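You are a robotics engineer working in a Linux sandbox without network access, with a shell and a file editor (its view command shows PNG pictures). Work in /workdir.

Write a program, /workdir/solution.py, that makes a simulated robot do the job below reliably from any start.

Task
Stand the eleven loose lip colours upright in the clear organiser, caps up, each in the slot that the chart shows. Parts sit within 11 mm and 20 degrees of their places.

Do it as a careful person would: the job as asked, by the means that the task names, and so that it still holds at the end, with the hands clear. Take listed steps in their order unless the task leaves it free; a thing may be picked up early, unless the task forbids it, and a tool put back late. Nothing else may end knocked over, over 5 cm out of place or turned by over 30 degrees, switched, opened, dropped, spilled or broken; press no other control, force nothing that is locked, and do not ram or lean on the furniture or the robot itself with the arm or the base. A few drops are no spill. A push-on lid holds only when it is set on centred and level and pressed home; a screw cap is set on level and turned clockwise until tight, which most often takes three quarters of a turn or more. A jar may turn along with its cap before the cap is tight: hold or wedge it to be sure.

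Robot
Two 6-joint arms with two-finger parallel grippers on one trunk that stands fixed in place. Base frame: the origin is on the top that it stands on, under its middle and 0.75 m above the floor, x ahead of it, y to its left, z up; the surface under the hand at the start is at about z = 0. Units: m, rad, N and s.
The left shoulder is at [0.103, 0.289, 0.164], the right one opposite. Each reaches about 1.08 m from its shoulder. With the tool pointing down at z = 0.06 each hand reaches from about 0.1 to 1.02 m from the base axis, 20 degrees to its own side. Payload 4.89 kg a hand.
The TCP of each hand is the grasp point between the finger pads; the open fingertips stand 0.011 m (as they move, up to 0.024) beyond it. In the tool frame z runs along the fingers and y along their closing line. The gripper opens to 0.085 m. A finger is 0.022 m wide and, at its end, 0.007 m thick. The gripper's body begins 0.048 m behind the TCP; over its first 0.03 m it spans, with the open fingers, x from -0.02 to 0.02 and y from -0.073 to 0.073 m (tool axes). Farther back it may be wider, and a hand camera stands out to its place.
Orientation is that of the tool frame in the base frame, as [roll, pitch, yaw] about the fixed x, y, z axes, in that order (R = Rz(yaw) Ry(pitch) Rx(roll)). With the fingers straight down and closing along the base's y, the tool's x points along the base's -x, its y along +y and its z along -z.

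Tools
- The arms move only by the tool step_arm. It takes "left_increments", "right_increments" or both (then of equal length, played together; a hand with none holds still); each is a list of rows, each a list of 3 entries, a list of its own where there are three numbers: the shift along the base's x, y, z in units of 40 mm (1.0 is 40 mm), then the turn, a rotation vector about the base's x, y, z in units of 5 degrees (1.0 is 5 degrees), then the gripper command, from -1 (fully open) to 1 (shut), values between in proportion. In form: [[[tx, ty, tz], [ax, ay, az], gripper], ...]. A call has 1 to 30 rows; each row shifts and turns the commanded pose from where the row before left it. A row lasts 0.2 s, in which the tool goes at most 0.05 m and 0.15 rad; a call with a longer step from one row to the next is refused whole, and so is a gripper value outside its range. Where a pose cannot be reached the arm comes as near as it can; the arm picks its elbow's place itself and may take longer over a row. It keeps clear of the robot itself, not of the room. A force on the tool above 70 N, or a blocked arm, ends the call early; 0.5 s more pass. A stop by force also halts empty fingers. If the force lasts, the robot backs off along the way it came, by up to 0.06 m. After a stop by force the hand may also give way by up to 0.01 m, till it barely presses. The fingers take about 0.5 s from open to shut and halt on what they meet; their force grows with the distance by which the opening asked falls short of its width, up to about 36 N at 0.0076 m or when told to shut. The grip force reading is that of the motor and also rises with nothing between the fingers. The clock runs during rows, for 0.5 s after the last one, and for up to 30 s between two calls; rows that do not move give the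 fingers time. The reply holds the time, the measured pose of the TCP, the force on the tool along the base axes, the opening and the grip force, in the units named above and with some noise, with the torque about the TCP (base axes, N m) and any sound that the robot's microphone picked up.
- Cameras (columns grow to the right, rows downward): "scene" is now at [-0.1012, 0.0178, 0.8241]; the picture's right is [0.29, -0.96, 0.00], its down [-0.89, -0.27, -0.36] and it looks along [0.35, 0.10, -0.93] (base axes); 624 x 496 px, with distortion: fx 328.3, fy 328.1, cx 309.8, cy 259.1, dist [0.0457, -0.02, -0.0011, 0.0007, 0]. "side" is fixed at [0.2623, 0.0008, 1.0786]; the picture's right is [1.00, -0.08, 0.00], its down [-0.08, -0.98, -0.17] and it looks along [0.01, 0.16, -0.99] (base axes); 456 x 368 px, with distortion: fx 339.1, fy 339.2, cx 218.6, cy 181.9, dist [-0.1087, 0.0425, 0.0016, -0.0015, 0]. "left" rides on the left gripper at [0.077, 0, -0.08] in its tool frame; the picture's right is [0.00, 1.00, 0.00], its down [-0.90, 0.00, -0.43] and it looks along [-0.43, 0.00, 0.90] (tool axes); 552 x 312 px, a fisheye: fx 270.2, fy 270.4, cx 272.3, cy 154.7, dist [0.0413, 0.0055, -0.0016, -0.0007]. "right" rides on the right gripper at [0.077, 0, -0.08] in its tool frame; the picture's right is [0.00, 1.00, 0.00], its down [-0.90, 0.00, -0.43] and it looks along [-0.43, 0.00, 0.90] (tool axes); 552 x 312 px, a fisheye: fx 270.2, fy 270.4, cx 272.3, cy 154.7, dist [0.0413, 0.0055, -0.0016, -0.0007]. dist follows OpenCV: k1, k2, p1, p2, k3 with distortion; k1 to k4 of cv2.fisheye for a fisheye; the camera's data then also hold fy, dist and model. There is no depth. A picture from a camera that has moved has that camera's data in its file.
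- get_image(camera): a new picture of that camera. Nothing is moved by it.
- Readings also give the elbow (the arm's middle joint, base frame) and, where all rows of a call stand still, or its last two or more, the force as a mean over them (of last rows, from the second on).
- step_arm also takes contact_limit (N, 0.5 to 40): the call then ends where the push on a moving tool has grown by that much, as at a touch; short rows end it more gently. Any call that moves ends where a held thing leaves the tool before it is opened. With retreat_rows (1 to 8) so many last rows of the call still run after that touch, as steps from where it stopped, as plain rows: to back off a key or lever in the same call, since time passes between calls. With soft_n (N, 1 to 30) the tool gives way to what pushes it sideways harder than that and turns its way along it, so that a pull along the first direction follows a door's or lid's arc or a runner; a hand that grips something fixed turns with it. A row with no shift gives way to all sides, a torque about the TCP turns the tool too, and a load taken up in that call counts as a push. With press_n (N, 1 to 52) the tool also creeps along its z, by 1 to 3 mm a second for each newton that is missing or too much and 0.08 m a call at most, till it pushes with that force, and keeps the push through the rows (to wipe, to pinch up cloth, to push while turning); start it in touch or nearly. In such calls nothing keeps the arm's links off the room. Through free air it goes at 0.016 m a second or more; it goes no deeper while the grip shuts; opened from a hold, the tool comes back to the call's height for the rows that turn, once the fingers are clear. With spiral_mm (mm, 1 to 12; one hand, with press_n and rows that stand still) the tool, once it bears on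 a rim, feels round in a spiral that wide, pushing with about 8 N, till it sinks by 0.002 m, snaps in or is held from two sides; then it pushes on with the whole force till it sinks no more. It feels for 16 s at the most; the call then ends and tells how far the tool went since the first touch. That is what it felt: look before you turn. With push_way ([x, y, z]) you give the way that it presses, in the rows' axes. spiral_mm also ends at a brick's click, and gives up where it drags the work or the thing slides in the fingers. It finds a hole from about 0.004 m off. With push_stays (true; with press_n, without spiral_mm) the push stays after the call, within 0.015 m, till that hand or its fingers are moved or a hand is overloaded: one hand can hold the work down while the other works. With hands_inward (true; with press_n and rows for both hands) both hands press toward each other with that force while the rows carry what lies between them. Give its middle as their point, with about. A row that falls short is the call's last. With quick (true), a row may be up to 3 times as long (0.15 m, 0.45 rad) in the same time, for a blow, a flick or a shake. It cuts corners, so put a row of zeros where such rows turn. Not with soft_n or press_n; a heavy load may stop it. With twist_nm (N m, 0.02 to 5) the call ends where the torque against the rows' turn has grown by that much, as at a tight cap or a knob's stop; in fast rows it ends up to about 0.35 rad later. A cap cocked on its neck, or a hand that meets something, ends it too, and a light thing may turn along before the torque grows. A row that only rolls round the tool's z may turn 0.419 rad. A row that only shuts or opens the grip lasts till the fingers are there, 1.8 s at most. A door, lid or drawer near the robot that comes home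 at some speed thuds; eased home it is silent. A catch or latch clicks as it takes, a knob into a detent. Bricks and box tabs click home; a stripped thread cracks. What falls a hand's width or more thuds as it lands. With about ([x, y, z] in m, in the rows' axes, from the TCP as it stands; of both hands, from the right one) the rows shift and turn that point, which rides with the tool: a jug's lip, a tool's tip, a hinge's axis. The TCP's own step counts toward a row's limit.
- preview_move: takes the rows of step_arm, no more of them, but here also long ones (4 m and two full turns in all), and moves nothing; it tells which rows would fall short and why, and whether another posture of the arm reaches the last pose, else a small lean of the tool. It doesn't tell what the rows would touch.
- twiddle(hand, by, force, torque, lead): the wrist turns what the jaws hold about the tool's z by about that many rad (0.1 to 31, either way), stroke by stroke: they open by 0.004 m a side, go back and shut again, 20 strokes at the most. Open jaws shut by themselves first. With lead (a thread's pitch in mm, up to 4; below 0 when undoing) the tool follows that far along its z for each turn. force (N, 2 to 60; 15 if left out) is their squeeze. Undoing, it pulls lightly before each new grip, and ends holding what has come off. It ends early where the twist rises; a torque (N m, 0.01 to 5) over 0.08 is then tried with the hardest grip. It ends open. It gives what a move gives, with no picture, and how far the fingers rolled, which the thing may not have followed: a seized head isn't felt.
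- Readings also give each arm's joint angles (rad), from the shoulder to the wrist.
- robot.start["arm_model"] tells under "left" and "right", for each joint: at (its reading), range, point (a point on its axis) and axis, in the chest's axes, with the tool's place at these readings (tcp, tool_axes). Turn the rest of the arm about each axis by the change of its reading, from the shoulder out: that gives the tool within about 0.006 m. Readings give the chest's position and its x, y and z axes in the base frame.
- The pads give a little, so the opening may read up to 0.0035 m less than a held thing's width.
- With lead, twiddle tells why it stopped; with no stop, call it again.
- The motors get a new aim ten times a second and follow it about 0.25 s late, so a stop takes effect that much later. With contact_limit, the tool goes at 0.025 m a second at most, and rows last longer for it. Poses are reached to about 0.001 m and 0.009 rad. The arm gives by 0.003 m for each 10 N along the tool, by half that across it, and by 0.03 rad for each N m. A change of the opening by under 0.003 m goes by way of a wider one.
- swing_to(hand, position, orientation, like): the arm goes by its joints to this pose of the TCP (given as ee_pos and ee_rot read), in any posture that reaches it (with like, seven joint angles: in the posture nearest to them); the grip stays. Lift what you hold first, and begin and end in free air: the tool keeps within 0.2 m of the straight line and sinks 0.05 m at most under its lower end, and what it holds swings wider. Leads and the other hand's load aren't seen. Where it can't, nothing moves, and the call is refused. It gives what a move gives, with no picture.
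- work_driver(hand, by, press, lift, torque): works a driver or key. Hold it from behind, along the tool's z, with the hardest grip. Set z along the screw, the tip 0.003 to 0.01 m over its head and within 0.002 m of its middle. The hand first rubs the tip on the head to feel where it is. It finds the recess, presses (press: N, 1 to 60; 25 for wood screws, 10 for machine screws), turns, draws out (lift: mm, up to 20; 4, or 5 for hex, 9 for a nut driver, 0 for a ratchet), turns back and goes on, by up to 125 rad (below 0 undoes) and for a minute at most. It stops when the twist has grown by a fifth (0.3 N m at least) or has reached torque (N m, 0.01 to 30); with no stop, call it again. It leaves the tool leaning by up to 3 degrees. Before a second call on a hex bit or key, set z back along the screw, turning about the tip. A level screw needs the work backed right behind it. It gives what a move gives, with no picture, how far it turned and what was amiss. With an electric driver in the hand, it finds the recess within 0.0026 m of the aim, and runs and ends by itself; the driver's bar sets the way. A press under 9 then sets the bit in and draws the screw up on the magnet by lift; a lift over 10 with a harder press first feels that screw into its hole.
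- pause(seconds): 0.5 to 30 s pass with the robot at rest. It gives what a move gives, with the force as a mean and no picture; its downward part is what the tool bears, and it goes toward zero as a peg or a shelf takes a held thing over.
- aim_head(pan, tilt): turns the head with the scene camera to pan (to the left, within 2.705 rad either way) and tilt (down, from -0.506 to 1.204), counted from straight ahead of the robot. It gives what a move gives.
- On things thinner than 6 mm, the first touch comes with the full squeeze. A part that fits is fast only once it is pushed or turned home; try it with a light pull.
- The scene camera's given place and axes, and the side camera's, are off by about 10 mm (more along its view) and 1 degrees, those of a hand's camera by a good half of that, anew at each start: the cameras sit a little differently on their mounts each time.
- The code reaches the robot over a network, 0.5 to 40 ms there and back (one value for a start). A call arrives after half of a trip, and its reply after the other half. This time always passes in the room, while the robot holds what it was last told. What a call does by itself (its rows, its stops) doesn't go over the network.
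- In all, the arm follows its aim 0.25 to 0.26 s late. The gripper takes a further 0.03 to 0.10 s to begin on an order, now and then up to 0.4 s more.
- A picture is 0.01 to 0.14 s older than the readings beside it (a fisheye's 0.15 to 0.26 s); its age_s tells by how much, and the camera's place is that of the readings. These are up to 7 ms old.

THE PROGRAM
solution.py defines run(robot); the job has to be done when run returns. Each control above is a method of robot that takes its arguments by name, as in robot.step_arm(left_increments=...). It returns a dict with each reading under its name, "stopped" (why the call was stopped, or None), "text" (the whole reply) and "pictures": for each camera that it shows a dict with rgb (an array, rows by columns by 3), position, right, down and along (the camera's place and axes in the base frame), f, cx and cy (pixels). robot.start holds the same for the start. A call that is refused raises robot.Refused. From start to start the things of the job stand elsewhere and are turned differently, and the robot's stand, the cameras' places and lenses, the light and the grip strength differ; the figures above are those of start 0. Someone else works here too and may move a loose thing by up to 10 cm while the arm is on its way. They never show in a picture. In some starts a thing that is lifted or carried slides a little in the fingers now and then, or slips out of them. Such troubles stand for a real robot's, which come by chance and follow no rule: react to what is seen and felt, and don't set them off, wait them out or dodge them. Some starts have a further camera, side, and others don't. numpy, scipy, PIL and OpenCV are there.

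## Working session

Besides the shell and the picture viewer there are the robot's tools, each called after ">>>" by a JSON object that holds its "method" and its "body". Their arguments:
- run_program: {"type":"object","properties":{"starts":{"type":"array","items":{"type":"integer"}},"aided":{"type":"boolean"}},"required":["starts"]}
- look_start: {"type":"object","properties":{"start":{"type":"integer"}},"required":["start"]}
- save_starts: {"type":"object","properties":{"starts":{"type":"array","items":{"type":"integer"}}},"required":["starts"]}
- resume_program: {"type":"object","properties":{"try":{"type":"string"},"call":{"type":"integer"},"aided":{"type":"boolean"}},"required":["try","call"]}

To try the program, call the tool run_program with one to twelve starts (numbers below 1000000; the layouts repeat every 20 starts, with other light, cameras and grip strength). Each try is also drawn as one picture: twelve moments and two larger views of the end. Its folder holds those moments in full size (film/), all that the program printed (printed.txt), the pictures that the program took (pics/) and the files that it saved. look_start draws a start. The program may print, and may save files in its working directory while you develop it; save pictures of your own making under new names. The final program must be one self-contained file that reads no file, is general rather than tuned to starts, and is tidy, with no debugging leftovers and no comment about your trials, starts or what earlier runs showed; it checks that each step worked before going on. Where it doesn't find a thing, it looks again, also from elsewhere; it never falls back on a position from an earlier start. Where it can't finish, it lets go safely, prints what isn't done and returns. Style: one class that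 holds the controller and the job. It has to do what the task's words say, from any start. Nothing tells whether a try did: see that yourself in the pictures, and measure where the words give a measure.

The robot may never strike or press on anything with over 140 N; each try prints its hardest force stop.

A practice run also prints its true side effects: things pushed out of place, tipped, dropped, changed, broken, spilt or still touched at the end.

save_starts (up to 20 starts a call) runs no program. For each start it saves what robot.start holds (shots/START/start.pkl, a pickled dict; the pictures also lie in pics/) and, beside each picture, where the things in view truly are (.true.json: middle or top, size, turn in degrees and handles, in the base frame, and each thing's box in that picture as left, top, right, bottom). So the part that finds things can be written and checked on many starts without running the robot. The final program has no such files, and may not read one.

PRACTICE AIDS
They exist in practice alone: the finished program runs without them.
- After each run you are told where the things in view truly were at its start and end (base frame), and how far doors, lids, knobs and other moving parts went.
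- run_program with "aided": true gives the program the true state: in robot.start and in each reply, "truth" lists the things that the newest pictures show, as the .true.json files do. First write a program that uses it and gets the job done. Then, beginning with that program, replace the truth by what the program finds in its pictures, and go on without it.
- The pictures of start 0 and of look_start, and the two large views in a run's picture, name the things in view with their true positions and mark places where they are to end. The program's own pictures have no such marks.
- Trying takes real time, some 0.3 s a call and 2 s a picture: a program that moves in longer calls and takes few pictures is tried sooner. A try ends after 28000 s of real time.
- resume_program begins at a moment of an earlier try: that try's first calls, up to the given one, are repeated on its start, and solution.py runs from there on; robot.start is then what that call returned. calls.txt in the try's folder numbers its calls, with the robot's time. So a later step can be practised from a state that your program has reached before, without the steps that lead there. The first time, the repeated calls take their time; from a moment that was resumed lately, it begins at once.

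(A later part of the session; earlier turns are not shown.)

```bash
cd /workdir; cat aid1.py
```

```text
import numpy as np, pickle, time
from scipy.spatial.transform import Rotation as Rot
DOWN=np.diag([-1.,1.,-1.])
def ori(yaw,tilt): return Rot.from_euler('ZY',[yaw,-tilt],degrees=True).as_matrix()@DOWN
# name: truth name, dia, length, bottle length, row, col
IT={'redwhite':('red and white lipstick',20,73,30,0,5),'yellow':('yellow lip gloss',22,82,58,0,2),'blush':('blush pink lip gloss',18,80,60,0,1),'black':('black lipstick',19,69,28,0,0),
'lilac':('lilac lip gloss',18,95,72,1,5),'grey':('grey lip gloss',17,97,44,1,4),'rose':('rose lip gloss',13,94.5,70,1,3),'mauve':('spare mauve lip gloss',15,100,73,1,2),'coral':('coral lip gloss',14,100,69,1,1),'nude':('slim nude lip gloss',13,117,84,1,0),'cherry':('spare cherry lip gloss',15,100,73,0,4)}
CORNER=np.array([-0.011,0,0.0243])
class Lost(Exception): pass
class X:
    def __init__(s,robot):
        s.r=robot; s.st=dict(robot.start); s.g={'left':-1,'right':-1}; s.n=0; s.a={'left':np.zeros(2),'right':np.zeros(2)}; s.T={}; s.upd(robot.start)
    def upd(s,r):
        s.st.update(r)
        for t in r.get('truth',[]): s.T[t['name']]=t
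        if 'sound' in r['text'] or 'heard' in r['text']: print('SOUND',[l for l in r['text'].split('\n') if 'sound' in l or 'heard' in l])
        return r
    def pose(s,h):
        return np.array(s.st[h+'_ee_pos']),Rot.from_euler('xyz',s.st[h+'_ee_rot']).as_matrix()
    def rows(s,h,way,v=0.04,w=0.13):
        p0,R0=s.pose(h); a0=s.a[h]; rows=[]
        for p,yaw,tilt in way:
            a=np.array([yaw,tilt],float); p=np.array(p,float)
            n=int(max(1,np.ceil(np.linalg.norm(p-p0)/v),np.ceil(np.radians(np.linalg.norm(a-a0))/w)))
            for k in range(1,n+1):
                R=ori(*(a0+(a-a0)*k/n))
                rows.append([((p-p0)/n/0.04).tolist(),(Rot.from_matrix(R@R0.T).as_rotvec(degrees=True)/5).tolist(),s.g[h]]); R0=R
            p0=p;a0=a
        return rows
    def can(s,h,way):
        rows=s.rows(h,way,0.15,0.5); t=time.time()
        r=s.r.preview_move(**{h+'_increments':rows}); print('can',h,len(rows),r['text'][:200],'%.1f'%(time.time()-t),list(r))
        return 'short' not in r['text']
    def go(s,h,way,v=0.04,w=0.13,**k):
        rows=s.rows(h,way,v,w); t=time.time()
        for i in range(0,len(rows),30):
            r=s.upd(s.r.step_arm(**{h+'_increments':rows[i:i+30]},**k))
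            if r['stopped']: break
        p1,R1=s.pose(h); p,yaw,tilt=way[-1]; s.a[h]=np.array([yaw,tilt],float)
        print('go',h,np.round(p,4),round(yaw),tilt,'err',np.round((p1-p)*1000,1),np.round(Rot.from_matrix(R1@ori(yaw,tilt).T).as_rotvec(degrees=True),1),'F',s.st[h+'_contact_force'],'w',s.st[h+'_grip_width'],'t %.1f'%(time.time()-t),(r['stopped'] or '')[:90])
        if r['stopped'] and 'left the tool' in r['stopped']:
            s.sync(h); raise Lost(h)
        if np.linalg.norm(Rot.from_matrix(R1@ori(yaw,tilt).T).as_rotvec())>.02: s.sync(h)
        return r
    def sync(s,h):
        e=Rot.from_matrix(s.pose(h)[1]@DOWN).as_euler('ZYX',degrees=True); s.a[h]=np.array([e[0],-e[1]])
    def shift(s,h,d,v=0.04,**k):
        d=np.array(d,float); n=int(max(1,np.ceil(np.linalg.norm(d)/v)))
        r=s.upd(s.r.step_arm(**{h+'_increments':[[(d/n/0.04).tolist(),[0,0,0],s.g[h]]]*n},**k))
        print('shift',np.round(d*1e3,1),s.st[h+'_ee_pos'],'F',s.st[h+'_contact_force'],'w',s.st[h+'_grip_width'],(r['stopped'] or '')[:90])
        if r['stopped'] and 'left the tool' in r['stopped']: raise Lost(h)
        return r
    def grip(s,h,w,n=1):
        g0=s.g[h]; s.g[h]=g=float(np.clip(1-2*w/0.085,-1,1))
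        r=s.upd(s.r.step_arm(**{h+'_increments':[[[0,0,0],[0,0,0],g0+(g-g0)*k/n] for k in range(1,n+1)]}))
        print('grip',h,w,s.st[h+'_grip_width'],s.st[h+'_finger_force'],s.st[h+'_contact_force'],r['stopped'])
    def pic(s,c,name):
        r=s.upd(s.r.get_image(camera=c)); s.n+=1
        r['state']={k:v for k,v in s.st.items() if k not in('pictures','text','truth')}
        pickle.dump(r,open(f'{s.n:03d}_{name}.pkl','wb'))
    def item(s,n):
        t=s.T[IT[n][0]]; a=np.radians(t['yaw']-90); u=np.array([np.cos(a),np.sin(a),0]) if t['tilt']>45 else np.array([0,0,1.])
        return np.array(t['centre'])-u*IT[n][3]/2e3,u
    def tell(s,n,tag):
        print('TRUTH',tag,n,[(t['centre'],t.get('yaw'),t.get('tilt'),t.get('foot_top_z')) for k,t in s.T.items() if k.startswith(IT[n][0])],s.st['clock'])
        for h in s.g:
            if s.g[h]==1:
                P,R=s.pose(h); print('INHAND',tag,n,s.st[h+'_grip_width'],[np.round(R.T@(np.array(t['centre'])-P)*1e3,1).tolist() for k,t in s.T.items() if k.startswith(IT[n][0])])
def park(h):
    k=1 if h=='left' else -1
    return [([.36,.42*k,.36],0,0),([.27,.68*k,.33],30*k,0),([.06,.75*k,.30],60*k,0),([-.15,.71*k,.30],90*k,0),([-.38,.70*k,.30],90*k,0)]
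def run(robot):
    x=X(robot); L='left'; Z=np.array([0,0,1.])
    for h in('right','left'):
        p=x.pose(h)[0]; x.go(h,[([0.36,p[1],0.40],0,0)]+(park(h) if h=='right' else []))
    x.go(L,[([0.26,0.12,0.27],0,-15)]); x.pic(L,'survey')
    x.go(L,[([0.26,-0.15,0.27],0,-15)]); x.pic(L,'survey')
    off=np.zeros(3)
    for n,c in [('pink rosette',(.427,-.074)),('dark teal',(.427,-.047)),('plum',(.427,-.022)),('beige square',(.427,0)),('black-capped terracotta',(.402,-.081)),('pink pearl',(.402,-.105)),('brick-red',(.428,-.13))]:
        if n+' lip gloss wand' in x.T: off[:2]=np.round((np.array(x.T[n+' lip gloss wand']['centre'][:2])-c)/.05)*.05
    print('off',off)
    O=np.array([.3363,-.0651,0])+off; RO=Rot.from_euler('z',.0095).as_matrix()
    for yaw,tilt,d in [(0,-10,0.25),(0,35,0.21),(-45,20,0.22),(35,15,0.22)]:
        R=ori(yaw,tilt); x.go(L,[(O+[.04,0,.03]-d*(R@np.array([-0.43,0,0.903]))-R@np.array([0.077,0,-0.08]),yaw,tilt)]); x.pic(L,'org')
    x.go(L,[(O+[0,0.2,0.30],0,30)]); x.pic(L,'chart')
    S=O+[0.05,0.19,0]
    def one(n):
        tn,d,l,bl,row,col=IT[n]
        d/=1e3;l/=1e3; r=d/2
        x.grip(L,d+0.012)
        b,u=x.item(n); x.tell(n,'start')
        if u[2]<.5:
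            h=L
            for tr in range(2):
                b,u=x.item(n); yaw=(np.degrees(np.arctan2(u[1],u[0]))%360)-180; c=b+u*l/2; c[2]=0
                way=[([*x.pose(h)[0][:2],0.18],*x.a[h]),(c+Z*.18,yaw,0),(c+Z*.11,yaw,0)]
                if tr==0 and not x.can(h,way+[(c+Z*.026,yaw,0)]):
                    x.go(L,[way[0],([.33,.1,.3],0,0)]+park(L)); h='right'; x.go(h,park(h)[::-1]); x.grip(h,d+.012)
                    way=[([.3,-.2,.36],0,0),(c+Z*.18,yaw,0),(c+Z*.11,yaw,0)]; x.can(h,way+[(c+Z*.026,yaw,0)])
                x.go(h,way); x.pic(h,n+'_hover')
                if np.linalg.norm(x.item(n)[0]-b)<.003: break
                print('MOVED')
            x.go(h,[(c+Z*.05,yaw,0)]); x.go(h,[(c+Z*.026,yaw,0)],v=.006,contact_limit=4)
            x.grip(h,0); x.go(h,[(c+Z*.115,yaw,0)]); x.tell(n,'lifted') if x.pic(h,n+'_lift') is None else 0
            x.go(h,[([min(c[0],O[0]-.1),c[1],.115],yaw,0),([O[0]-.1,S[1],.115],-45,0),(S+Z*.115,-105,0),(S+Z*.04,-105,0)])
            x.pic(h,n+'_carried'); x.tell(n,'carried')
            x.go(h,[(S+Z*.02,-105,0)],v=.004,contact_limit=2); x.grip(h,d+.012)
            if h!=L:
                x.go(h,[(S+Z*.2,-105,0),([.3,-.1,.33],0,0)]+park(h)); x.go(L,park(L)[::-1]+[(S+Z*.15,0,0)])
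                x.go(L,[(S+[0.008,.03,.07],75,-45)])
            else: x.go(L,[(S+Z*.08,-105,0),(S+[-.03,0,.1],0,0),(S+[0.008,.03,.07],75,-45)])
            x.pic(L,n+'_stage'); x.tell(n,'staged')
            b,u=x.item(n); yaw=np.degrees(np.arctan2(u[1],u[0])); R=ori(yaw,-45)
            c=b+u*(l-.008); c[2]=max(.0007,r-.007); p=c-R@CORNER
            x.go(L,[(p+Z*.02,yaw,-45)]); x.shift(L,p-x.pose(L)[0],v=.005,contact_limit=3)
            x.grip(L,0); x.pic(L,n+'_grip'); x.tell(n,'gripped')
            P,R=x.pose(L); bt=R.T@(x.item(n)[0]-P)
            x.go(L,[(p+Z*.04,yaw,-45),(S+[-.06,-.05,l+.04],0,45)]); x.pic(L,n+'_up'); x.tell(n,'upright')
        else:
            for yaw in ([-90,-60,90] if b[0]<.22 else [])+[-30,0,30,60,90,110]:
                R=ori(yaw,45); f=np.array([np.cos(np.radians(yaw)),np.sin(np.radians(yaw)),0]); p=b+Z*(l-.009)+f*.007-R@CORNER
                if x.can(L,[([*x.pose(L)[0][:2],0.2],*x.a[L]),(p+Z*.1-f*.03,yaw,45),(p-f*.03+Z*.02,yaw,45),(p,yaw,45)]): break
            for tr in range(2):
                b,u=x.item(n); R=ori(yaw,45); f=np.array([np.cos(np.radians(yaw)),np.sin(np.radians(yaw)),0])
                p=b+Z*(l-.009)+f*.007-R@CORNER
                way=[([*x.pose(L)[0][:2],0.2],*x.a[L]),(p+Z*.1-f*.03,yaw,45),(p-f*.03+Z*.02,yaw,45)]
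                x.go(L,way); x.pic(L,n+'_hover')
                if np.linalg.norm(x.item(n)[0]-b)<.003: break
                print('MOVED')
            x.go(L,[(p,yaw,45)],v=.01); x.grip(L,0); x.pic(L,n+'_grip'); x.tell(n,'gripped')
            P,R=x.pose(L); bt=R.T@(x.item(n)[0]-P)
            x.go(L,[(p+Z*.08,yaw,45),(O+[-.05,.1,.16],0,45)]); x.pic(L,n+'_up'); x.tell(n,'upright')
        yaw=-35; R=ori(yaw,45); f=np.array([np.cos(np.radians(yaw)),np.sin(np.radians(yaw)),0])
        slot=O+RO@np.array([(row+.5)*.02588,(2.5-col)*.02616,0]); rim=.0177+.461*.02588*(row+1)
        top=slot+Z*(rim+.006)-R@bt
        zz=max(top[2],x.pose(L)[0][2],(0.09 if row else 0.05)+(-R@bt)[2])
        way=[([O[0]-.05,min(top[1]+.04,.04),zz],yaw,45),([*top[:2],zz],yaw,45),(top,yaw,45)]; x.can(L,way)
        x.go(L,way); x.pic(L,n+'_over'); x.tell(n,'over')
        for k in range(4):
            P,R=x.pose(L); e=slot-(P+R@bt); e[2]=0
            if np.linalg.norm(e)<.0005: break
            x.shift(L,e)
        x.shift(L,[0,0,-rim-.008],v=.004,contact_limit=2.5)
        P,R=x.pose(L); print('bottom',np.round((P+R@bt-slot)*1e3,1))
        x.grip(L,d+.004); 
        x.shift(L,-f*.02+Z*.02,v=.006); x.shift(L,-f*.02+Z*.02); x.pic(L,n+'_placed'); x.tell(n,'placed'); print('slot',slot)
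    for n in IT:
        for k in range(3):
            try: one(n); break
            except Lost as e:
                h=e.args[0]; print('LOST',n,x.st['clock'],x.pose(h)[0]); x.g[h]=-1; p=x.pose(h)[0]
                x.go(h,[(p+Z*.08,*x.a[h]),([min(p[0],.3),np.clip(p[1],-.15,.1),.27],0,-15)])
                if h!=L: x.go(h,park(h)); x.go(L,park(L)[::-1]+[([.28,.1,.27],0,-15)])
                x.pic(L,'lost'); x.tell(n,'lost')
    x.go(L,[(O+[-.05,0,.2],0,30)]); x.grip(L,.085); x.pic(L,'end')
```

```bash
cd /workdir; for s in 1 5 14; do echo == $s; grep -E "LOST|MOVED|SOUND|INHAND|bottom|can " runs/010_start$s/printed.txt | cut -c1-200 | head -90; done
```

```text
== 1
can left 5 left hand would fall short: row 3, 4, 5 (row 3: the arm would meet the robot's body; short by 0.019 m and 0.175 rad; another posture of the arm reaches the last pose) 0.3 ['stopped', 'text'
can left 4 left hand would fall short: row 3, 4 (row 3: the arm would meet the robot's body; short by 0.016 m and 0.0 rad; no clear posture reaches the last pose from here; it does with the tool turne
can left 5 every row is in reach 0.2 ['stopped', 'text', 'every row is in reach', 'truth', 'pictures']
INHAND gripped redwhite 0.0212 [[27.3, 0.3, 53.6], [1.2, 0.1, 27.4]]
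INHAND upright redwhite 0.0212 [[28.2, 0.1, 52.8], [2.8, 0.2, 27.3]]
can left 4 every row is in reach 0.3 ['stopped', 'text', 'every row is in reach', 'truth', 'pictures']
INHAND over redwhite 0.0212 [[27.8, 0.5, 53.1], [1.6, 0.3, 27.0]]
bottom [ 0.3 -0.5  3.1]
can left 6 left hand would fall short: row 5, 6 (row 5: the arm would meet the robot's body; short by 0.054 m and 0.0 rad; no clear posture reaches the last pose from here; it does with the tool turne
can right 8 every row is in reach 0.4 ['stopped', 'text', 'every row is in reach', 'truth', 'pictures']
INHAND lifted yellow 0.0216 [[-12.5, -0.3, 15.7], [8.7, -0.2, 15.7]]
INHAND carried yellow 0.0216 [[-12.6, -0.0, 15.3], [9.3, 0.3, 15.2]]
INHAND gripped yellow 0.0215 [[25.5, 1.6, 51.9], [10.8, 1.0, 37.2]]
INHAND upright yellow 0.0215 [[25.5, 0.7, 52.5], [10.5, 0.7, 37.8]]
can left 4 every row is in reach 0.3 ['stopped', 'text', 'every row is in reach', 'truth', 'pictures']
INHAND over yellow 0.0215 [[25.7, 0.7, 51.7], [10.9, 0.5, 36.8]]
bottom [-0.1  1.5  3.5]
can left 5 every row is in reach 0.2 ['stopped', 'text', 'every row is in reach', 'truth', 'pictures']
INHAND lifted blush 0.0177 [[-11.9, 0.3, 17.6], [8.0, -0.4, 17.6]]
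INHAND carried blush 0.0177 [[-11.3, 0.3, 17.2], [8.4, 0.2, 18.2]]
INHAND gripped blush 0.0172 [[24.0, 1.0, 50.1], [10.6, -0.1, 36.8]]
INHAND upright blush 0.0172 [[24.0, 0.6, 50.5], [10.6, -0.4, 37.1]]
can left 4 every row is in reach 0.3 ['stopped', 'text', 'every row is in reach', 'truth', 'pictures']
INHAND over blush 0.0172 [[24.3, 0.3, 50.1], [10.5, -0.5, 37.1]]
bottom [ 0.5 -0.   3.5]
can left 5 left hand would fall short: row 3, 4, 5 (row 3: the arm would meet the robot's body; short by 0.03 m and 0.262 rad; another posture of the arm reaches the last pose) 0.3 ['stopped', 'text',
can left 4 left hand would fall short: row 2, 3, 4 (row 2: the arm would meet the robot's body; short by 0.026 m and 0.087 rad; another posture of the arm reaches the last pose) 0.3 ['stopped', 'text'
can left 8 every row is in reach 0.3 ['stopped', 'text', 'every row is in reach', 'truth', 'pictures']
INHAND gripped black 0.0196 [[27.2, 0.5, 52.1], [2.5, 0.4, 27.3]]
INHAND upright black 0.0196 [[27.7, -0.4, 52.6], [2.9, -0.4, 27.9]]
can left 4 every row is in reach 0.2 ['stopped', 'text', 'every row is in reach', 'truth', 'pictures']
INHAND over black 0.0196 [[27.2, 0.5, 52.3], [3.2, 0.6, 28.2]]
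bottom [ 1.6 -0.1  3.3]
can left 5 every row is in reach 0.3 ['stopped', 'text', 'every row is in reach', 'truth', 'pictures']
INHAND lifted lilac 0.0171 [[-11.6, 0.4, 17.6], [11.5, 0.4, 16.6]]
INHAND carried lilac 0.0171 [[-11.6, 0.3, 17.3], [11.2, 0.4, 16.3]]
INHAND gripped lilac 0.0179 [[28.6, -0.1, 57.1], [13.3, -0.1, 40.2]]
INHAND upright lilac 0.0179 [[29.9, 0.1, 56.1], [14.3, 0.1, 40.6]]
can left 4 every row is in reach 0.3 ['stopped', 'text', 'every row is in reach', 'truth', 'pictures']
INHAND over lilac 0.0179 [[30.1, 0.5, 56.5], [13.8, 0.4, 40.3]]
bottom [ 1.2 -0.2  8.4]
can left 5 every row is in reach 0.2 ['stopped', 'text', 'every row is in reach', 'truth', 'pictures']
INHAND lifted grey 0.017 [[-28.0, -0.3, 16.9], [6.0, 0.5, 16.9]]
INHAND carried grey 0.017 [[-27.1, 0.1, 16.8], [5.9, -0.4, 16.9]]
INHAND gripped grey 0.0164 [[41.6, 0.7, 66.9], [17.9, -0.1, 43.2]]
INHAND upright grey 0.0164 [[42.0, 0.1, 66.4], [18.6, 0.1, 43.1]]
can left 4 every row is in reach 0.3 ['stopped', 'text', 'every row is in reach', 'truth', 'pictures']
INHAND over grey 0.0164 [[41.2, 0.1, 66.9], [17.8, 0.1, 43.6]]
bottom [0.5 0.8 8.1]
can left 6 left hand would fall short: row 6 (row 6: the arm would meet the robot's body; short by 0.063 m and 0.0 rad; no clear posture reaches the last pose from here; it does with the tool turned b
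can right 8 every row is in reach 0.3 ['stopped', 'text', 'every row is in reach', 'truth', 'pictures']
INHAND lifted rose 0.0129 [[-11.9, 0.1, 19.5], [11.0, -0.1, 18.7]]
INHAND carried rose 0.0129 [[-11.8, -0.2, 19.5], [11.0, -0.2, 19.5]]
INHAND gripped rose 0.0132 [[31.6, -0.2, 57.0], [15.5, -0.3, 40.9]]
INHAND upright rose 0.0132 [[31.8, -0.5, 58.1], [14.8, 0.3, 41.2]]
can left 4 every row is in reach 0.3 ['stopped', 'text', 'every row is in reach', 'truth', 'pictures']
INHAND over rose 0.0128 [[31.7, -0.7, 57.6], [14.8, -0.7, 40.6]]
bottom [0.1 0.5 8.1]
can left 6 every row is in reach 0.2 ['stopped', 'text', 'every row is in reach', 'truth', 'pictures']
INHAND lifted mauve 0.0148 [[-12.6, -0.3, 19.7], [12.5, -0.1, 19.7]]
INHAND carried mauve 0.0148 [[-12.6, 0.6, 18.5], [12.2, 0.2, 18.5]]
INHAND gripped mauve 0.0152 [[33.4, 1.4, 58.0], [16.5, 0.6, 40.9]]
INHAND upright mauve 0.0152 [[33.4, 0.6, 58.3], [15.7, -0.3, 40.7]]
can left 4 every row is in reach 0.3 ['stopped', 'text', 'every row is in reach', 'truth', 'pictures']
INHAND over mauve 0.0152 [[33.3, 0.1, 58.7], [15.6, 0.1, 41.1]]
bottom [0.2 0.8 8.3]
can left 6 every row is in reach 0.3 ['stopped', 'text', 'every row is in reach', 'truth', 'pictures']
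INHAND lifted coral 0.0147 [[-14.1, -0.5, 19.4], [10.9, 0.1, 19.4]]
INHAND carried coral 0.0147 [[-14.6, -0.3, 19.2], [10.4, 0.2, 19.2]]
INHAND gripped coral 0.0144 [[33.0, -0.1, 60.9], [15.3, -0.5, 43.2]]
INHAND upright coral 0.0144 [[33.5, -0.3, 60.6], [15.8, -0.4, 43.0]]
can left 4 every row is in reach 0.3 ['stopped', 'text', 'every row is in reach', 'truth', 'pictures']
INHAND over coral 0.0144 [[33.8, -0.9, 60.9], [16.1, -0.8, 43.2]]
bottom [-1.5 -0.9  8.1]
can left 5 every row is in reach 0.3 ['stopped', 'text', 'every row is in reach', 'truth', 'pictures']
INHAND lifted nude 0.0133 [[-14.8, -0.3, 20.1], [14.2, -0.4, 20.1]]
INHAND carried nude 0.0133 [[-14.4, 0.1, 19.6], [14.5, -0.3, 19.6]]
INHAND gripped nude 0.013 [[41.5, -0.8, 66.5], [21.0, -0.3, 46.2]]
INHAND upright nude 0.013 [[42.1, -1.0, 67.2], [20.9, -0.0, 47.4]]
can left 4 every row is in reach 0.3 ['stopped', 'text', 'every row is in reach', 'truth', 'pictures']
INHAND over nude 0.013 [[41.0, -0.5, 67.1], [20.4, -0.6, 46.6]]
bottom [-0.  -0.6  8.6]
can left 5 every row is in reach 0.2 ['stopped', 'text', 'every row is in reach', 'truth', 'pictures']
INHAND lifted cherry 0.0151 [[-11.5, 0.2, 23.0], [12.6, 0.4, 23.0]]
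INHAND carried cherry 0.0151 [[-12.6, 0.1, 22.8], [12.1, -0.2, 22.8]]
INHAND gripped cherry 0.0151 [[32.4, -0.2, 58.5], [15.1, 0.3, 40.9]]
INHAND upright cherry 0.0151 [[32.1, 0.6, 59.4], [15.1, 0.6, 41.0]]
can left 4 every row is in reach 0.3 ['stopped', 'text', 'every row is in reach', 'truth', 'pictures']
INHAND over cherry 0.0151 [[32.3, 0.1, 58.3], [14.6, -0.0, 40.6]]
bottom [0.2 0.3 3.1]
== 5
can left 5 left hand would fall short: row 3, 4, 5 (row 3: the arm would meet the robot's body; short by 0.029 m and 0.105 rad; another posture of the arm reaches the last pose) 0.3 ['stopped', 'text'
can left 4 left hand would fall short: row 3, 4 (row 3: the arm would meet the robot's body; short by 0.019 m and 0.0 rad; another posture of the arm reaches the last pose) 0.3 ['stopped', 'text', 'le
can left 5 every row is in reach 0.2 ['stopped', 'text', 'every row is in reach', 'truth', 'pictures']
INHAND gripped redwhite 0.0203 [[29.1, 1.1, 54.8], [3.4, 0.0, 28.3]]
INHAND upright redwhite 0.0203 [[29.1, 1.0, 54.3], [3.6, -0.1, 28.9]]
can left 4 every row is in reach 0.3 ['stopped', 'text', 'every row is in reach', 'truth', 'pictures']
INHAND over redwhite 0.0203 [[29.5, 0.2, 54.9], [3.2, 0.2, 28.8]]
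bottom [-0.5 -1.1  3. ]
can left 6 every row is in reach 0.3 ['stopped', 'text', 'every row is in reach', 'truth', 'pictures']
INHAND lifted yellow 0.0215 [[-11.2, -0.7, 16.8], [9.9, -0.1, 16.8]]
INHAND carried yellow 0.0215 [[-11.7, 0.2, 17.5], [8.9, -0.1, 16.5]]
INHAND gripped yellow 0.0218 [[27.0, -0.3, 52.3], [11.8, 0.3, 37.0]]
INHAND upright yellow 0.0218 [[27.2, -0.4, 52.2], [12.3, -0.4, 37.4]]
can left 4 every row is in reach 0.3 ['stopped', 'text', 'every row is in reach', 'truth', 'pictures']
INHAND over yellow 0.0218 [[26.8, -0.0, 52.0], [11.9, 0.0, 37.2]]
bottom [0.6 0.2 2.8]
can left 6 every row is in reach 0.3 ['stopped', 'text', 'every row is in reach', 'truth', 'pictures']
INHAND lifted blush 0.0174 [[-10.4, -0.0, 16.5], [8.6, 0.3, 16.5]]
INHAND carried blush 0.0174 [[-10.9, 0.3, 15.9], [8.7, 0.2, 16.1]]
INHAND gripped blush 0.0178 [[24.5, -1.0, 49.3], [10.7, -0.9, 35.3]]
INHAND upright blush 0.0178 [[24.2, -1.6, 49.5], [10.6, -0.6, 36.2]]
can left 4 every row is in reach 0.3 ['stopped', 'text', 'every row is in reach', 'truth', 'pictures']
INHAND over blush 0.0178 [[24.9, -0.9, 49.1], [11.4, -0.9, 35.7]]
bottom [1.3 0.8 3.6]
can left 4 every row is in reach 0.3 ['stopped', 'text', 'every row is in reach', 'truth', 'pictures']
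INHAND gripped black 0.0197 [[26.5, 1.3, 52.0], [1.4, 0.2, 27.6]]
INHAND upright black 0.0197 [[27.2, 1.2, 52.0], [1.7, 0.3, 28.0]]
can left 4 every row is in reach 0.3 ['stopped', 'text', 'every row is in reach', 'truth', 'pictures']
INHAND over black 0.0197 [[26.3, 1.3, 52.3], [2.3, -0.1, 28.2]]
bottom [0.1 0.6 3.2]
can left 5 every row is in reach 0.3 ['stopped', 'text', 'every row is in reach', 'truth', 'pictures']
INHAND lifted lilac 0.0171 [[-11.5, -0.2, 17.4], [10.5, 0.4, 16.6]]
INHAND carried lilac 0.0171 [[-11.4, 0.6, 17.6], [11.1, -0.4, 16.6]]
INHAND gripped lilac 0.0181 [[29.0, -0.5, 55.2], [13.6, -0.6, 38.3]]
INHAND upright lilac 0.0181 [[29.4, -0.6, 55.0], [14.5, -0.7, 38.8]]
can left 4 every row is in reach 0.3 ['stopped', 'text', 'every row is in reach', 'truth', 'pictures']
INHAND over lilac 0.0181 [[29.4, -1.1, 54.7], [14.3, -0.3, 38.7]]
bottom [0.6 0.5 8.5]
can left 5 every row is in reach 0.3 ['stopped', 'text', 'every row is in reach', 'truth', 'pictures']
INHAND lifted grey 0.0165 [[-27.6, -0.3, 16.3], [5.9, 0.4, 16.4]]
INHAND carried grey 0.0165 [[-27.5, -0.0, 16.7], [6.5, -0.7, 16.6]]
INHAND gripped grey 0.0167 [[42.6, 0.5, 68.1], [18.4, 0.2, 43.9]]
INHAND upright grey 0.0161 [[42.5, 1.0, 67.0], [19.2, 0.0, 43.6]]
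can left 4 every row is in reach 0.3 ['stopped', 'text', 'every row is in reach', 'truth', 'pictures']
INHAND over grey 0.0161 [[42.4, 1.1, 66.9], [19.0, 0.9, 43.6]]
bottom [0.2 0.1 7.4]
can left 5 every row is in reach 0.2 ['stopped', 'text', 'every row is in reach', 'truth', 'pictures']
INHAND lifted rose 0.0129 [[-14.0, 0.4, 21.3], [9.4, -0.5, 21.3]]
INHAND carried rose 0.0129 [[-13.6, 0.1, 20.9], [10.1, -0.0, 20.8]]
INHAND gripped rose 0.0131 [[30.6, -0.7, 55.8], [14.3, -0.8, 39.8]]
INHAND upright rose 0.0131 [[30.3, -1.1, 56.8], [13.3, -0.2, 39.8]]
can left 4 every row is in reach 0.3 ['stopped', 'text', 'every row is in reach', 'truth', 'pictures']
INHAND over rose 0.0131 [[30.4, -0.7, 56.6], [14.1, -0.6, 40.4]]
bottom [-0.1 -0.   7.9]
can left 6 every row is in reach 0.2 ['stopped', 'text', 'every row is in reach', 'truth', 'pictures']
INHAND lifted mauve 0.0149 [[-13.1, -0.5, 17.9], [12.0, -0.4, 17.7]]
INHAND carried mauve 0.0149 [[-12.6, -0.5, 18.2], [12.4, 0.1, 18.2]]
INHAND gripped mauve 0.0145 [[33.2, -0.4, 58.9], [15.7, 0.1, 41.4]]
INHAND upright mauve 0.0145 [[32.3, 0.3, 59.4], [14.7, 0.2, 41.6]]
can left 4 every row is in reach 0.3 ['stopped', 'text', 'every row is in reach', 'truth', 'pictures']
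INHAND over mauve 0.0145 [[32.7, -0.0, 58.5], [15.7, 0.0, 41.6]]
bottom [-0.2 -1.2  7.8]
can left 6 every row is in reach 0.3 ['stopped', 'text', 'every row is in reach', 'truth', 'pictures']
INHAND lifted coral 0.0143 [[-15.2, 0.3, 18.1], [9.8, -0.2, 18.1]]
INHAND carried coral 0.0143 [[-15.1, -0.4, 17.5], [9.8, 0.0, 17.5]]
INHAND gripped coral 0.0145 [[34.3, -0.3, 60.7], [16.8, 0.1, 43.3]]
INHAND upright coral 0.0145 [[34.9, -0.3, 60.8], [17.2, 0.7, 43.1]]
can left 4 every row is in reach 0.3 ['stopped', 'text', 'every row is in reach', 'truth', 'pictures']
INHAND over coral 0.0145 [[35.5, -0.6, 61.1], [17.2, 0.0, 44.0]]
bottom [ 0.5 -0.3  8.6]
can left 5 every row is in reach 0.3 ['stopped', 'text', 'every row is in reach', 'truth', 'pictures']
INHAND lifted nude 0.0134 [[-16.2, -0.2, 18.2], [13.3, 0.1, 18.0]]
INHAND carried nude 0.0134 [[-16.2, 0.3, 17.9], [12.6, -0.2, 18.1]]
INHAND gripped nude 0.0133 [[41.2, 1.3, 68.0], [20.6, 0.8, 47.5]]
INHAND upright nude 0.0133 [[40.6, 1.4, 68.5], [20.2, 0.5, 47.9]]
can left 4 every row is in reach 0.3 ['stopped', 'text', 'every row is in reach', 'truth', 'pictures']
INHAND over nude 0.0133 [[40.7, 1.7, 68.0], [20.2, 0.2, 47.4]]
bottom [ 0.4 -0.4  8. ]
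can left 5 every row is in reach 0.3 ['stopped', 'text', 'every row is in reach', 'truth', 'pictures']
INHAND lifted cherry 0.0149 [[-13.8, 0.0, 18.5], [11.2, 0.2, 18.5]]
INHAND carried cherry 0.0148 [[-13.4, 0.0, 18.3], [11.3, -0.4, 18.3]]
INHAND gripped cherry 0.0149 [[33.3, -0.9, 60.0], [15.9, -0.4, 42.4]]
INHAND upright cherry 0.0149 [[33.5, -0.3, 60.6], [15.7, -0.3, 43.0]]
can left 4 every row is in reach 0.3 ['stopped', 'text', 'every row is in reach', 'truth', 'pictures']
INHAND over cherry 0.0149 [[32.7, -1.1, 60.4], [15.7, -1.1, 43.5]]
bottom [-0.3 -1.   3.4]
== 14
can left 5 left hand would fall short: row 3, 4, 5 (row 3: the arm would meet the robot's body; short by 0.003 m and 0.017 rad; no clear posture reaches the last pose from here; it does with the tool 
can left 4 every row is in reach 0.2 ['stopped', 'text', 'every row is in reach', 'truth', 'pictures']
INHAND gripped redwhite 0.0203 [[27.9, -1.0, 55.1], [1.8, -0.0, 28.9]]
INHAND upright redwhite 0.0203 [[27.8, -0.5, 54.4], [2.3, -0.4, 29.1]]
can left 4 every row is in reach 0.3 ['stopped', 'text', 'every row is in reach', 'truth', 'pictures']
INHAND over redwhite 0.0203 [[28.5, -0.3, 54.5], [1.7, 0.1, 28.9]]
bottom [ 0.4 -0.7  3.2]
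can left 6 every row is in reach 0.3 ['stopped', 'text', 'every row is in reach', 'truth', 'pictures']
INHAND lifted yellow 0.0217 [[-12.4, 0.2, 15.2], [8.8, -0.6, 15.2]]
INHAND carried yellow 0.0217 [[-11.6, -0.2, 14.1], [9.0, -0.5, 14.1]]
INHAND gripped yellow 0.0215 [[27.1, 0.3, 51.6], [11.8, 0.9, 36.4]]
INHAND upright yellow 0.0215 [[26.8, 0.3, 51.1], [12.0, 0.3, 36.2]]
can left 4 every row is in reach 0.3 ['stopped', 'text', 'every row is in reach', 'truth', 'pictures']
INHAND over yellow 0.0215 [[26.6, 0.8, 51.8], [12.2, 0.2, 36.4]]
bottom [ 0.1 -0.   2.9]
can left 5 every row is in reach 0.3 ['stopped', 'text', 'every row is in reach', 'truth', 'pictures']
INHAND lifted blush 0.0178 [[-9.2, -0.5, 17.9], [9.9, -0.2, 17.9]]
INHAND carried blush 0.0178 [[-9.2, 0.0, 17.3], [9.5, 0.3, 17.3]]
INHAND gripped blush 0.0172 [[23.7, 0.9, 48.1], [10.5, 0.7, 34.9]]
INHAND upright blush 0.0172 [[23.9, 0.7, 49.0], [10.5, -0.2, 35.5]]
can left 4 every row is in reach 0.3 ['stopped', 'text', 'every row is in reach', 'truth', 'pictures']
INHAND over blush 0.0172 [[24.3, 0.5, 48.0], [10.8, 0.5, 34.6]]
bottom [-0.3 -0.3  3.7]
can left 4 every row is in reach 0.3 ['stopped', 'text', 'every row is in reach', 'truth', 'pictures']
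INHAND gripped black 0.0198 [[25.1, 0.5, 52.1], [0.0, -0.3, 27.7]]
INHAND upright black 0.0198 [[25.4, 0.5, 51.8], [0.5, 0.3, 27.2]]
can left 4 every row is in reach 0.3 ['stopped', 'text', 'every row is in reach', 'truth', 'pictures']
INHAND over black 0.0198 [[25.8, 0.3, 52.5], [1.1, 0.3, 27.6]]
bottom [-1.3 -0.2  3. ]
can left 5 left hand would fall short: row 5 (row 5: the arm would meet the robot's body; short by 0.027 m and 0.0 rad; no clear posture reaches the last pose from here; it does with the tool turned b
can right 6 right hand would fall short: row 4, 5, 6 (row 4: the arm would meet the robot's body; short by 0.033 m and 0.035 rad; no clear posture reaches the last pose from here; it does with the too
INHAND lifted lilac 0.0 [[2.8, -19.6, 191.5], [25.8, -18.6, 190.5]]
INHAND carried lilac 0.0 [[2.8, -19.6, 191.5], [25.8, -18.6, 190.5]]
```

```bash
cd /workdir; grep -n -A14 "TRUTH start lilac" runs/010_start14/printed.txt | cut -c1-330; cat vis0.py fit0.py mont.py; ls runs/010_start1 | head -30
```

```text
140:TRUTH start lilac [([0.173, -0.322, 0.008], -107.0, 89, [-0.001, 0.018]), ([0.151, -0.315, 0.009], -107.0, 89, [-0.001, 0.019])] 139.1
141-can left 5 left hand would fall short: row 5 (row 5: the arm would meet the robot's body; short by 0.027 m and 0.0 rad; no clear posture reaches the last pose from here; it does with the tool turned by [-0.244,  0.8 ['stopped', 'text', 'left hand would fall short', 'truth', 'pictures']
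142-go left [-0.38  0.7   0.3 ] 90 0 err [-1.1  0.3  1.1] [ 0.  0. -0.] F [0.2, -0.7, 0.1] w 0.0298 t 8.4 
143-go right [ 0.36 -0.42  0.36] 0 0 err [-0.7  0.2 -1.6] [-0.1  0.1  0.1] F [-0.3, 0.4, 0.2] w 0.0852 t 6.1 
144-grip right 0.03 0.0301 0.1 [-0.9, -0.2, 0.4] None
145-can right 6 right hand would fall short: row 4, 5, 6 (row 4: the arm would meet the robot's body; short by 0.033 m and 0.035 rad; no clear posture reaches the last pose from here; it does with the tool turned by  0.4 ['stopped', 'text', 'right hand would fall short', 'truth', 'pictures']
146-go right [ 0.162  -0.3186  0.11  ] -17 0 err [19.2 15.4 92.9] [-0.2 -0.3  2. ] F [0.0, 1.1, 0.4] w 0.0301 t 3.1 
147-go right [ 0.162  -0.3186  0.05  ] -17 0 err [ 18.4  15.2 150.5] [-0.1 -0.1  2. ] F [-0.2, 0.2, 0.5] w 0.0301 t 0.8 
148-go right [ 0.162  -0.3186  0.026 ] -17 0 err [ 18.5  15.2 174.4] [-0.1 -0.1  2. ] F [0.4, 0.3, -0.4] w 0.0301 t 1.4 
149-grip right 0 0.0 24.5 [0.2, -1.0, 0.7] None
150-go right [ 0.162  -0.3186  0.115 ] -17 0 err [18.3 15.3 84.5] [-0.1 -0.1  2. ] F [0.6, 1.0, 0.3] w 0.0 t 0.8 stopped in row 1 (right hand): the arm was blocked (arm near the robot's body); the comman
151-TRUTH lifted lilac [([0.173, -0.322, 0.008], -107.0, 89, [-0.001, 0.018]), ([0.151, -0.315, 0.009], -107.0, 89, [-0.001, 0.019])] 163.0
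152-INHAND lifted lilac 0.0 [[2.8, -19.6, 191.5], [25.8, -18.6, 190.5]]
153-go right [0.3363 0.0249 0.04  ] -105 0 err [-156.  -328.2  159.5] [-0.2 -0.  90. ] F [-0.1, -0.5, 0.7] w 0.0 t 1.1 
154-TRUTH carried lilac [([0.173, -0.322, 0.008], -107.0, 89, [-0.001, 0.018]), ([0.151, -0.315, 0.009], -107.0, 89, [-0.001, 0.019])] 163.8
import numpy as np, cv2, pickle
from scipy.spatial.transform import Rotation as Rot
from scipy.optimize import least_squares
from scipy.ndimage import map_coordinates
class V:
    def __init__(s,f):
        r=pickle.load(open(f,'rb')) if isinstance(f,str) else f
        s.p=p=list(r['pictures'].values())[0]; s.rgb=p['rgb']; s.r=r
        s.A=Rot.from_matrix(np.array([p['right'],p['down'],p['along']]).T).as_matrix(); s.c=np.array(p['position'])
        s.g=np.log(s.rgb.astype(np.float32).mean(2)+8)
    def proj(s,P,m=np.zeros(6),k=np.zeros(4)):
        A=s.A@Rot.from_rotvec(m[3:6]).as_matrix(); c=s.c+s.A@m[:3]
        q=(P-c)@A; r=np.hypot(q[...,0],q[...,1])+1e-12; t=np.arctan2(r,q[...,2]); d=s.p['dist']
        td=t*(1+(d[0]+k[3])*t**2+d[1]*t**4+d[2]*t**6+d[3]*t**8)/r*(1+k[0])
        return np.stack([s.p['f']*td*q[...,0]+s.p['cx']+k[1],s.p['fy']*td*q[...,1]+s.p['cy']+k[2]],-1)
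from vis0 import *
import sys
views=[V(f'runs/004_start0/p0{i}.pkl') for i in range(1,10)]
def grid(o):
    x0,y0,yaw,px,py,h0,sl=o[:7]
    P=[];T=[]
    for i in range(4):
        for j in range(6):
            for t in (.25,.5,.75): P.append([i*px,(j+t-3)*py,h0+sl*i*px]);T.append([0,1,0])
    for j in range(7):
        for i in range(3):
            for t in (.25,.5,.75): P.append([(i+t)*px,(j-3)*py,h0+sl*(i+t)*px]);T.append([1,0,sl])
    R=Rot.from_euler('z',yaw).as_matrix()
    return np.array(P)@R.T+[x0,y0,0],np.array(T)@R.T
# manual corners
obs=[(3,(166/1.15,(497-359)/1.15),(0,-3)),(3,(460/1.15,(496-359)/1.15),(0,3)),(3,(211/1.15,(595-359)/1.15),(3,-3)),(0,(220/1.15,135/1.15),(0,-3)),(0,(409/1.15,135/1.15),(0,3)),(0,(222/1.15,241/1.15),(3,-3)),(0,(409/1.15,241/1.15),(3,3)),(1,((863-635)/1.15,135/1.15),(0,-3)),(1,((1039-635)/1.15,135/1.15),(0,3))]
def f(o):
    return np.concatenate([views[v].proj(np.array([o[0]+i*o[3],o[1]+j*o[4],o[5]+o[6]*i*o[3]]))-uv for v,uv,(i,j) in obs]+[[o[2]]])
o=least_squares(f,[.335,-.065,0,.026,.026,.02,.3]).x; print(o,np.round(f(o),1))
x=np.r_[o,np.zeros(10)]
for it,w in enumerate([5,4,3,2,2,2]):
    M=[]
    for v in views:
        P,T=grid(x); uv=v.proj(P,x[7:13],x[13:]); t=v.proj(P+1e-4*T,x[7:13],x[13:])-uv; t/=np.linalg.norm(t,axis=1)[:,None]; n=t[:,::-1]*[1,-1]
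        s=np.arange(-w-3,w+3.01,.25); a=np.arange(-2,2.1,1)
        q=uv[:,None,None]+s[None,:,None,None]*n[:,None,None]+a[None,None,:,None]*t[:,None,None]
        pr=map_coordinates(cv2.GaussianBlur(v.g,(0,0),.6),[q[...,1],q[...,0]],order=3,mode='nearest').mean(2)
        rd=pr[:,12:-12]-np.maximum(pr[:,:-24],pr[:,24:])
        ok=rd.max(1)>0.03
        r2=pr[:,12:-12]-.5*(pr[:,4:-20]+pr[:,20:-4])
        k=np.where(rd>0.5*rd.max(1,keepdims=True),r2,-9).argmax(1)
        M.append((uv+s[12:-12][k][:,None]*n,n,ok&(k>0)&(k<rd.shape[1]-1)))
    def g(x):
        P,T=grid(x)
        return np.concatenate([(((v.proj(P,x[7:13],x[13:])-m)*n).sum(1))[ok] for v,(m,n,ok) in zip(views,M)]+[x[13:]*np.array([1e2,1,1,1e2])*float(sys.argv[1])])
    r=least_squares(g,x,loss='cauchy',f_scale=.4,x_scale=np.r_[[1e-3]*13,1e-2,1,1,1e-2]); x=r.x
    print(np.round(x[:7],5),np.round(x[7:10]*1e3,2),np.round(np.degrees(x[10:13]),2),np.round(x[13:],3),len(r.fun),np.median(abs(r.fun)))
P,T=grid(x)
print([round(float(np.median(abs((((v.proj(P,x[7:13],x[13:])-m)*n).sum(1))[ok]))),2) for v,(m,n,ok) in zip(views,M)],[int(m[2].sum()) for m in M])
np.save('tmp/cal0.npy',x)
import sys,cv2,numpy as np,pickle
# mont.py out cols scale files...
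out,cols,sc=sys.argv[1],int(sys.argv[2]),float(sys.argv[3])
ims=[]
for f in sys.argv[4:]:
    if f.endswith('.pkl'):
        im=list(pickle.load(open(f,'rb'))['pictures'].values())[0]['rgb'][:,:,::-1].copy()
    else: im=cv2.imread(f)
    im=cv2.resize(im,None,fx=sc,fy=sc,interpolation=cv2.INTER_CUBIC if sc>=1 else cv2.INTER_AREA)
    cv2.putText(im,f.split('/')[-1][:-4],(4,14),0,0.5,(0,255,255),1)
    ims.append(im)
h=max(i.shape[0] for i in ims); w=max(i.shape[1] for i in ims)
ims=[cv2.copyMakeBorder(i,0,h-i.shape[0],0,w-i.shape[1],0) for i in ims]
while len(ims)%cols: ims.append(np.zeros_like(ims[0]))
cv2.imwrite(out,np.vstack([np.hstack(ims[k:k+cols]) for k in range(0,len(ims),cols)]))
001_survey.pkl
002_survey.pkl
003_org.pkl
004_org.pkl
005_org.pkl
006_org.pkl
007_chart.pkl
008_redwhite_hover.pkl
009_redwhite_grip.pkl
010_redwhite_up.pkl
011_redwhite_over.pkl
012_redwhite_placed.pkl
013_yellow_hover.pkl
014_yellow_lift.pkl
015_yellow_carried.pkl
016_yellow_stage.pkl
017_yellow_grip.pkl
018_yellow_up.pkl
019_yellow_over.pkl
020_yellow_placed.pkl
021_blush_hover.pkl
022_blush_lift.pkl
023_blush_carried.pkl
024_blush_stage.pkl
025_blush_grip.pkl
026_blush_up.pkl
027_blush_over.pkl
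028_blush_placed.pkl
029_black_hover.pkl
030_black_grip.pkl
```

```bash
cd /workdir; python -c "
import pickle,numpy as np
s=pickle.load(open('shots/0/start.pkl','rb'))
print(s.keys()); print(s['arm_model']); print(s['text'])
"; ls shots/0 shots/0/pics; python - <<'E'
import json,glob
for s in range(20):
    T={}
    for f in glob.glob(f'/workdir/shots/{s}/pics/*.true.json'):
        d=json.load(open(f))
        L=d if isinstance(d,list) else d.get('things',d)
        for t in L: T[t['name']]=t
    if s==0: 
        for k,t in T.items(): print(t)
E
```

```text
dict_keys(['stopped', 'text', 'clock', 'left_ee_pos', 'left_ee_rot', 'left_contact_force', 'left_moment', 'left_grip_width', 'left_finger_force', 'left_joint angles', 'left_elbow', 'right_ee_pos', 'right_ee_rot', 'right_contact_force', 'right_moment', 'right_grip_width', 'right_finger_force', 'right_joint angles', 'right_elbow', 'chest position', 'chest axes', 'head pan, tilt', 'pictures', 'arm_model'])
{'left': {'at': [-0.31765, -0.11606, 0.0, 1.63782, 1.52175, 1.5708, -0.31782], 'range': [[-2.96706, 2.96706], [-1.65806, 1.95477], [0.0, 0.0], [0.03491, 2.86234], [-1.15192, 4.76475], [-2.96706, 2.96706], [-3.05433, 3.05433]], 'point': [[0.06, 0.42, 0.0], [0.1031, 0.2889, 0.0], [0.1031, 0.2889, 0.0], [0.0154, 0.398, 0.4222], [0.3873, 0.5203, 0.4414], [0.427, 0.3996, 0.4414], [0.522, 0.4309, 0.3414]], 'axis': [[0.0, 0.0, -1.0], [-0.3124, 0.9499, 0.0], [0.0, 0.0, 0.0], [-0.3124, 0.9499, 0.0], [0.3124, -0.9499, 0.0], [0.9499, 0.3124, 0.0001], [-0.0001, 0.0001, 1.0]], 'slides': [False, False, False, False, False, False, False], 'tcp': [0.522, 0.4309, 0.1994], 'tool_axes': [[-1.0, 0.0002, -0.0001], [0.0002, 1.0, -0.0001], [0.0001, -0.0001, -1.0]]}, 'right': {'at': [0.36687, 0.22375, 0.0, 1.50779, 1.73172, 1.56975, 0.36687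], 'range': [[-2.96706, 2.96706], [-1.65806, 1.95477], [0.0, 0.0], [0.03491, 2.86234], [-1.15192, 4.76475], [-2.96706, 2.96706], [-3.05433, 3.05433]], 'point': [[0.06, -0.42, 0.0], [0.0105, -0.2912, 0.0], [0.0105, -0.2912, 0.0], [0.1455, -0.3796, 0.4144], [0.5067, -0.2408, 0.3516], [0.4612, -0.1223, 0.3516], [0.5545, -0.0863, 0.2516]], 'axis': [[0.0, 0.0, 1.0], [-0.3587, 0.9335, 0.0], [0.0, 0.0, 0.0], [-0.3587, 0.9335, 0.0], [0.3587, -0.9335, 0.0], [-0.9335, -0.3587, 0.0], [-0.0003, 0.0009, -1.0]], 'slides': [False, False, False, False, False, False, False], 'tcp': [0.5544, -0.0862, 0.1096], 'tool_axes': [[-1.0, 0.0, 0.0003], [0.0, 1.0, 0.0009], [-0.0003, 0.0009, -1.0]]}}
clock: 0.0
left_ee_pos: [0.522, 0.4307, 0.3632]
left_ee_rot: [-3.141, 0.0, -3.142]
left_contact_force: [0.4, 0.3, -0.1]
left_moment: [0.01, 0.02, -0.05]
left_grip_width: 0.0849
left_finger_force: 0.0
left_joint angles: [-0.318, -0.117, 0.0, 1.637, 1.522, 1.571, -0.318]
left_elbow: [0.0149, 0.3964, 0.5853]
right_ee_pos: [0.5543, -0.0863, 0.2736]
right_ee_rot: [3.14, 0.0, -3.141]
right_contact_force: [0.9, 0.1, 0.2]
right_moment: [0.01, 0.0, -0.04]
right_grip_width: 0.0852
right_finger_force: 0.1
right_joint angles: [0.367, 0.223, 0.0, 1.508, 1.731, 1.569, 0.367]
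right_elbow: [0.1465, -0.3787, 0.5794]
chest position: [-0.0, -0.0001, 0.1639]
chest axes: [[1.0, -0.0002, 0.0], [0.0002, 1.0, 0.0], [0.0, 0.0, 1.0]]
head pan, tilt: [0.293, 1.201]
shots/0:
pics
start.pkl

shots/0/pics:
000_left.json
000_left.png
000_left.true.json
000_right.json
000_right.png
000_right.true.json
000_scene.json
000_scene.png
000_scene.true.json
000_side.json
000_side.png
000_side.true.json
{'name': 'slim nude lip gloss', 'centre': [0.263, -0.059, 0.007], 'size': [0.013, 0.013, 0.084], 'yaw': -83.0, 'tilt': 90, 'foot_top_z': [0.0, 0.013], 'box': [1, -52, 42, 4]}
{'name': 'coral lip gloss', 'centre': [0.273, -0.154, 0.007], 'size': [0.014, 0.014, 0.069], 'yaw': -78.0, 'tilt': 90, 'foot_top_z': [0.0, 0.014], 'box': [-22, -29, 11, 17]}
{'name': 'spare mauve lip gloss', 'centre': [0.226, 0.137, 0.008], 'size': [0.015, 0.015, 0.073], 'yaw': -103.0, 'tilt': 90, 'foot_top_z': [0.0, 0.015], 'box': [80, -94, 112, -48]}
{'name': 'rose lip gloss', 'centre': [0.243, 0.231, 0.007], 'size': [0.013, 0.013, 0.07], 'yaw': -79.0, 'tilt': 90, 'foot_top_z': [0.0, 0.013], 'box': [129, -96, 163, -53]}
{'name': 'grey lip gloss', 'centre': [0.273, 0.089, 0.008], 'size': [0.017, 0.017, 0.044], 'yaw': -81.0, 'tilt': 90, 'foot_top_z': [0.0, 0.017], 'box': [61, -55, 89, -24]}
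{'name': 'lilac lip gloss', 'centre': [0.226, -0.218, 0.008], 'size': [0.017, 0.017, 0.072], 'yaw': -109.0, 'tilt': 89, 'foot_top_z': [-0.001, 0.018], 'box': [-28, -30, -12, -1]}
{'name': 'black lipstick', 'centre': [0.215, 0.032, 0.014], 'size': [0.019, 0.019, 0.028], 'yaw': 130.0, 'tilt': 0, 'foot_top_z': [0.0, 0.028], 'box': [39, -77, 64, -51]}
{'name': 'blush pink lip gloss', 'centre': [0.244, -0.101, 0.009], 'size': [0.018, 0.018, 0.06], 'yaw': -89.0, 'tilt': 90, 'foot_top_z': [0.0, 0.018], 'box': [-9, -49, 24, -5]}
{'name': 'yellow lip gloss', 'centre': [0.23, 0.285, 0.011], 'size': [0.022, 0.022, 0.058], 'yaw': -98.0, 'tilt': 90, 'foot_top_z': [0.0, 0.022], 'box': [164, -107, 189, -72]}
{'name': 'spare cherry lip gloss', 'centre': [0.258, -0.014, 0.008], 'size': [0.015, 0.015, 0.073], 'yaw': -83.0, 'tilt': 90, 'foot_top_z': [0.0, 0.015], 'box': [16, -58, 55, -7]}
{'name': 'red and white lipstick', 'centre': [0.336, 0.19, 0.015], 'size': [0.02, 0.02, 0.03], 'yaw': -33.0, 'tilt': 0, 'foot_top_z': [0.0, 0.03], 'box': [115, -32, 134, -11]}
{'name': 'pink rosette lip gloss wand', 'centre': [0.427, -0.074, 0.102], 'size': [0.016, 0.017, 0.09], 'yaw': -90.0, 'tilt': 0, 'foot_top_z': [0.057, 0.147], 'box': [-35, 58, -13, 76]}
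{'name': 'dark teal lip gloss wand', 'centre': [0.427, -0.047, 0.103], 'size': [0.014, 0.014, 0.091], 'yaw': -90.0, 'tilt': 0, 'foot_top_z': [0.057, 0.148], 'box': [-29, 55, -6, 73]}
{'name': 'plum lip gloss wand', 'centre': [0.427, -0.022, 0.103], 'size': [0.013, 0.013, 0.092], 'yaw': -90.0, 'tilt': 0, 'foot_top_z': [0.057, 0.149], 'box': [-22, 53, 2, 70]}
{'name': 'brick-red lip gloss wand', 'centre': [0.428, -0.13, 0.095], 'size': [0.017, 0.017, 0.08], 'yaw': -90.0, 'tilt': 0, 'foot_top_z': [0.055, 0.135], 'box': [-44, 62, -24, 80]}
{'name': 'beige square lip gloss wand', 'centre': [0.427, 0.0, 0.103], 'size': [0.012, 0.012, 0.093], 'yaw': -90.0, 'tilt': 0, 'foot_top_z': [0.057, 0.149], 'box': [-16, 50, 11, 68]}
```

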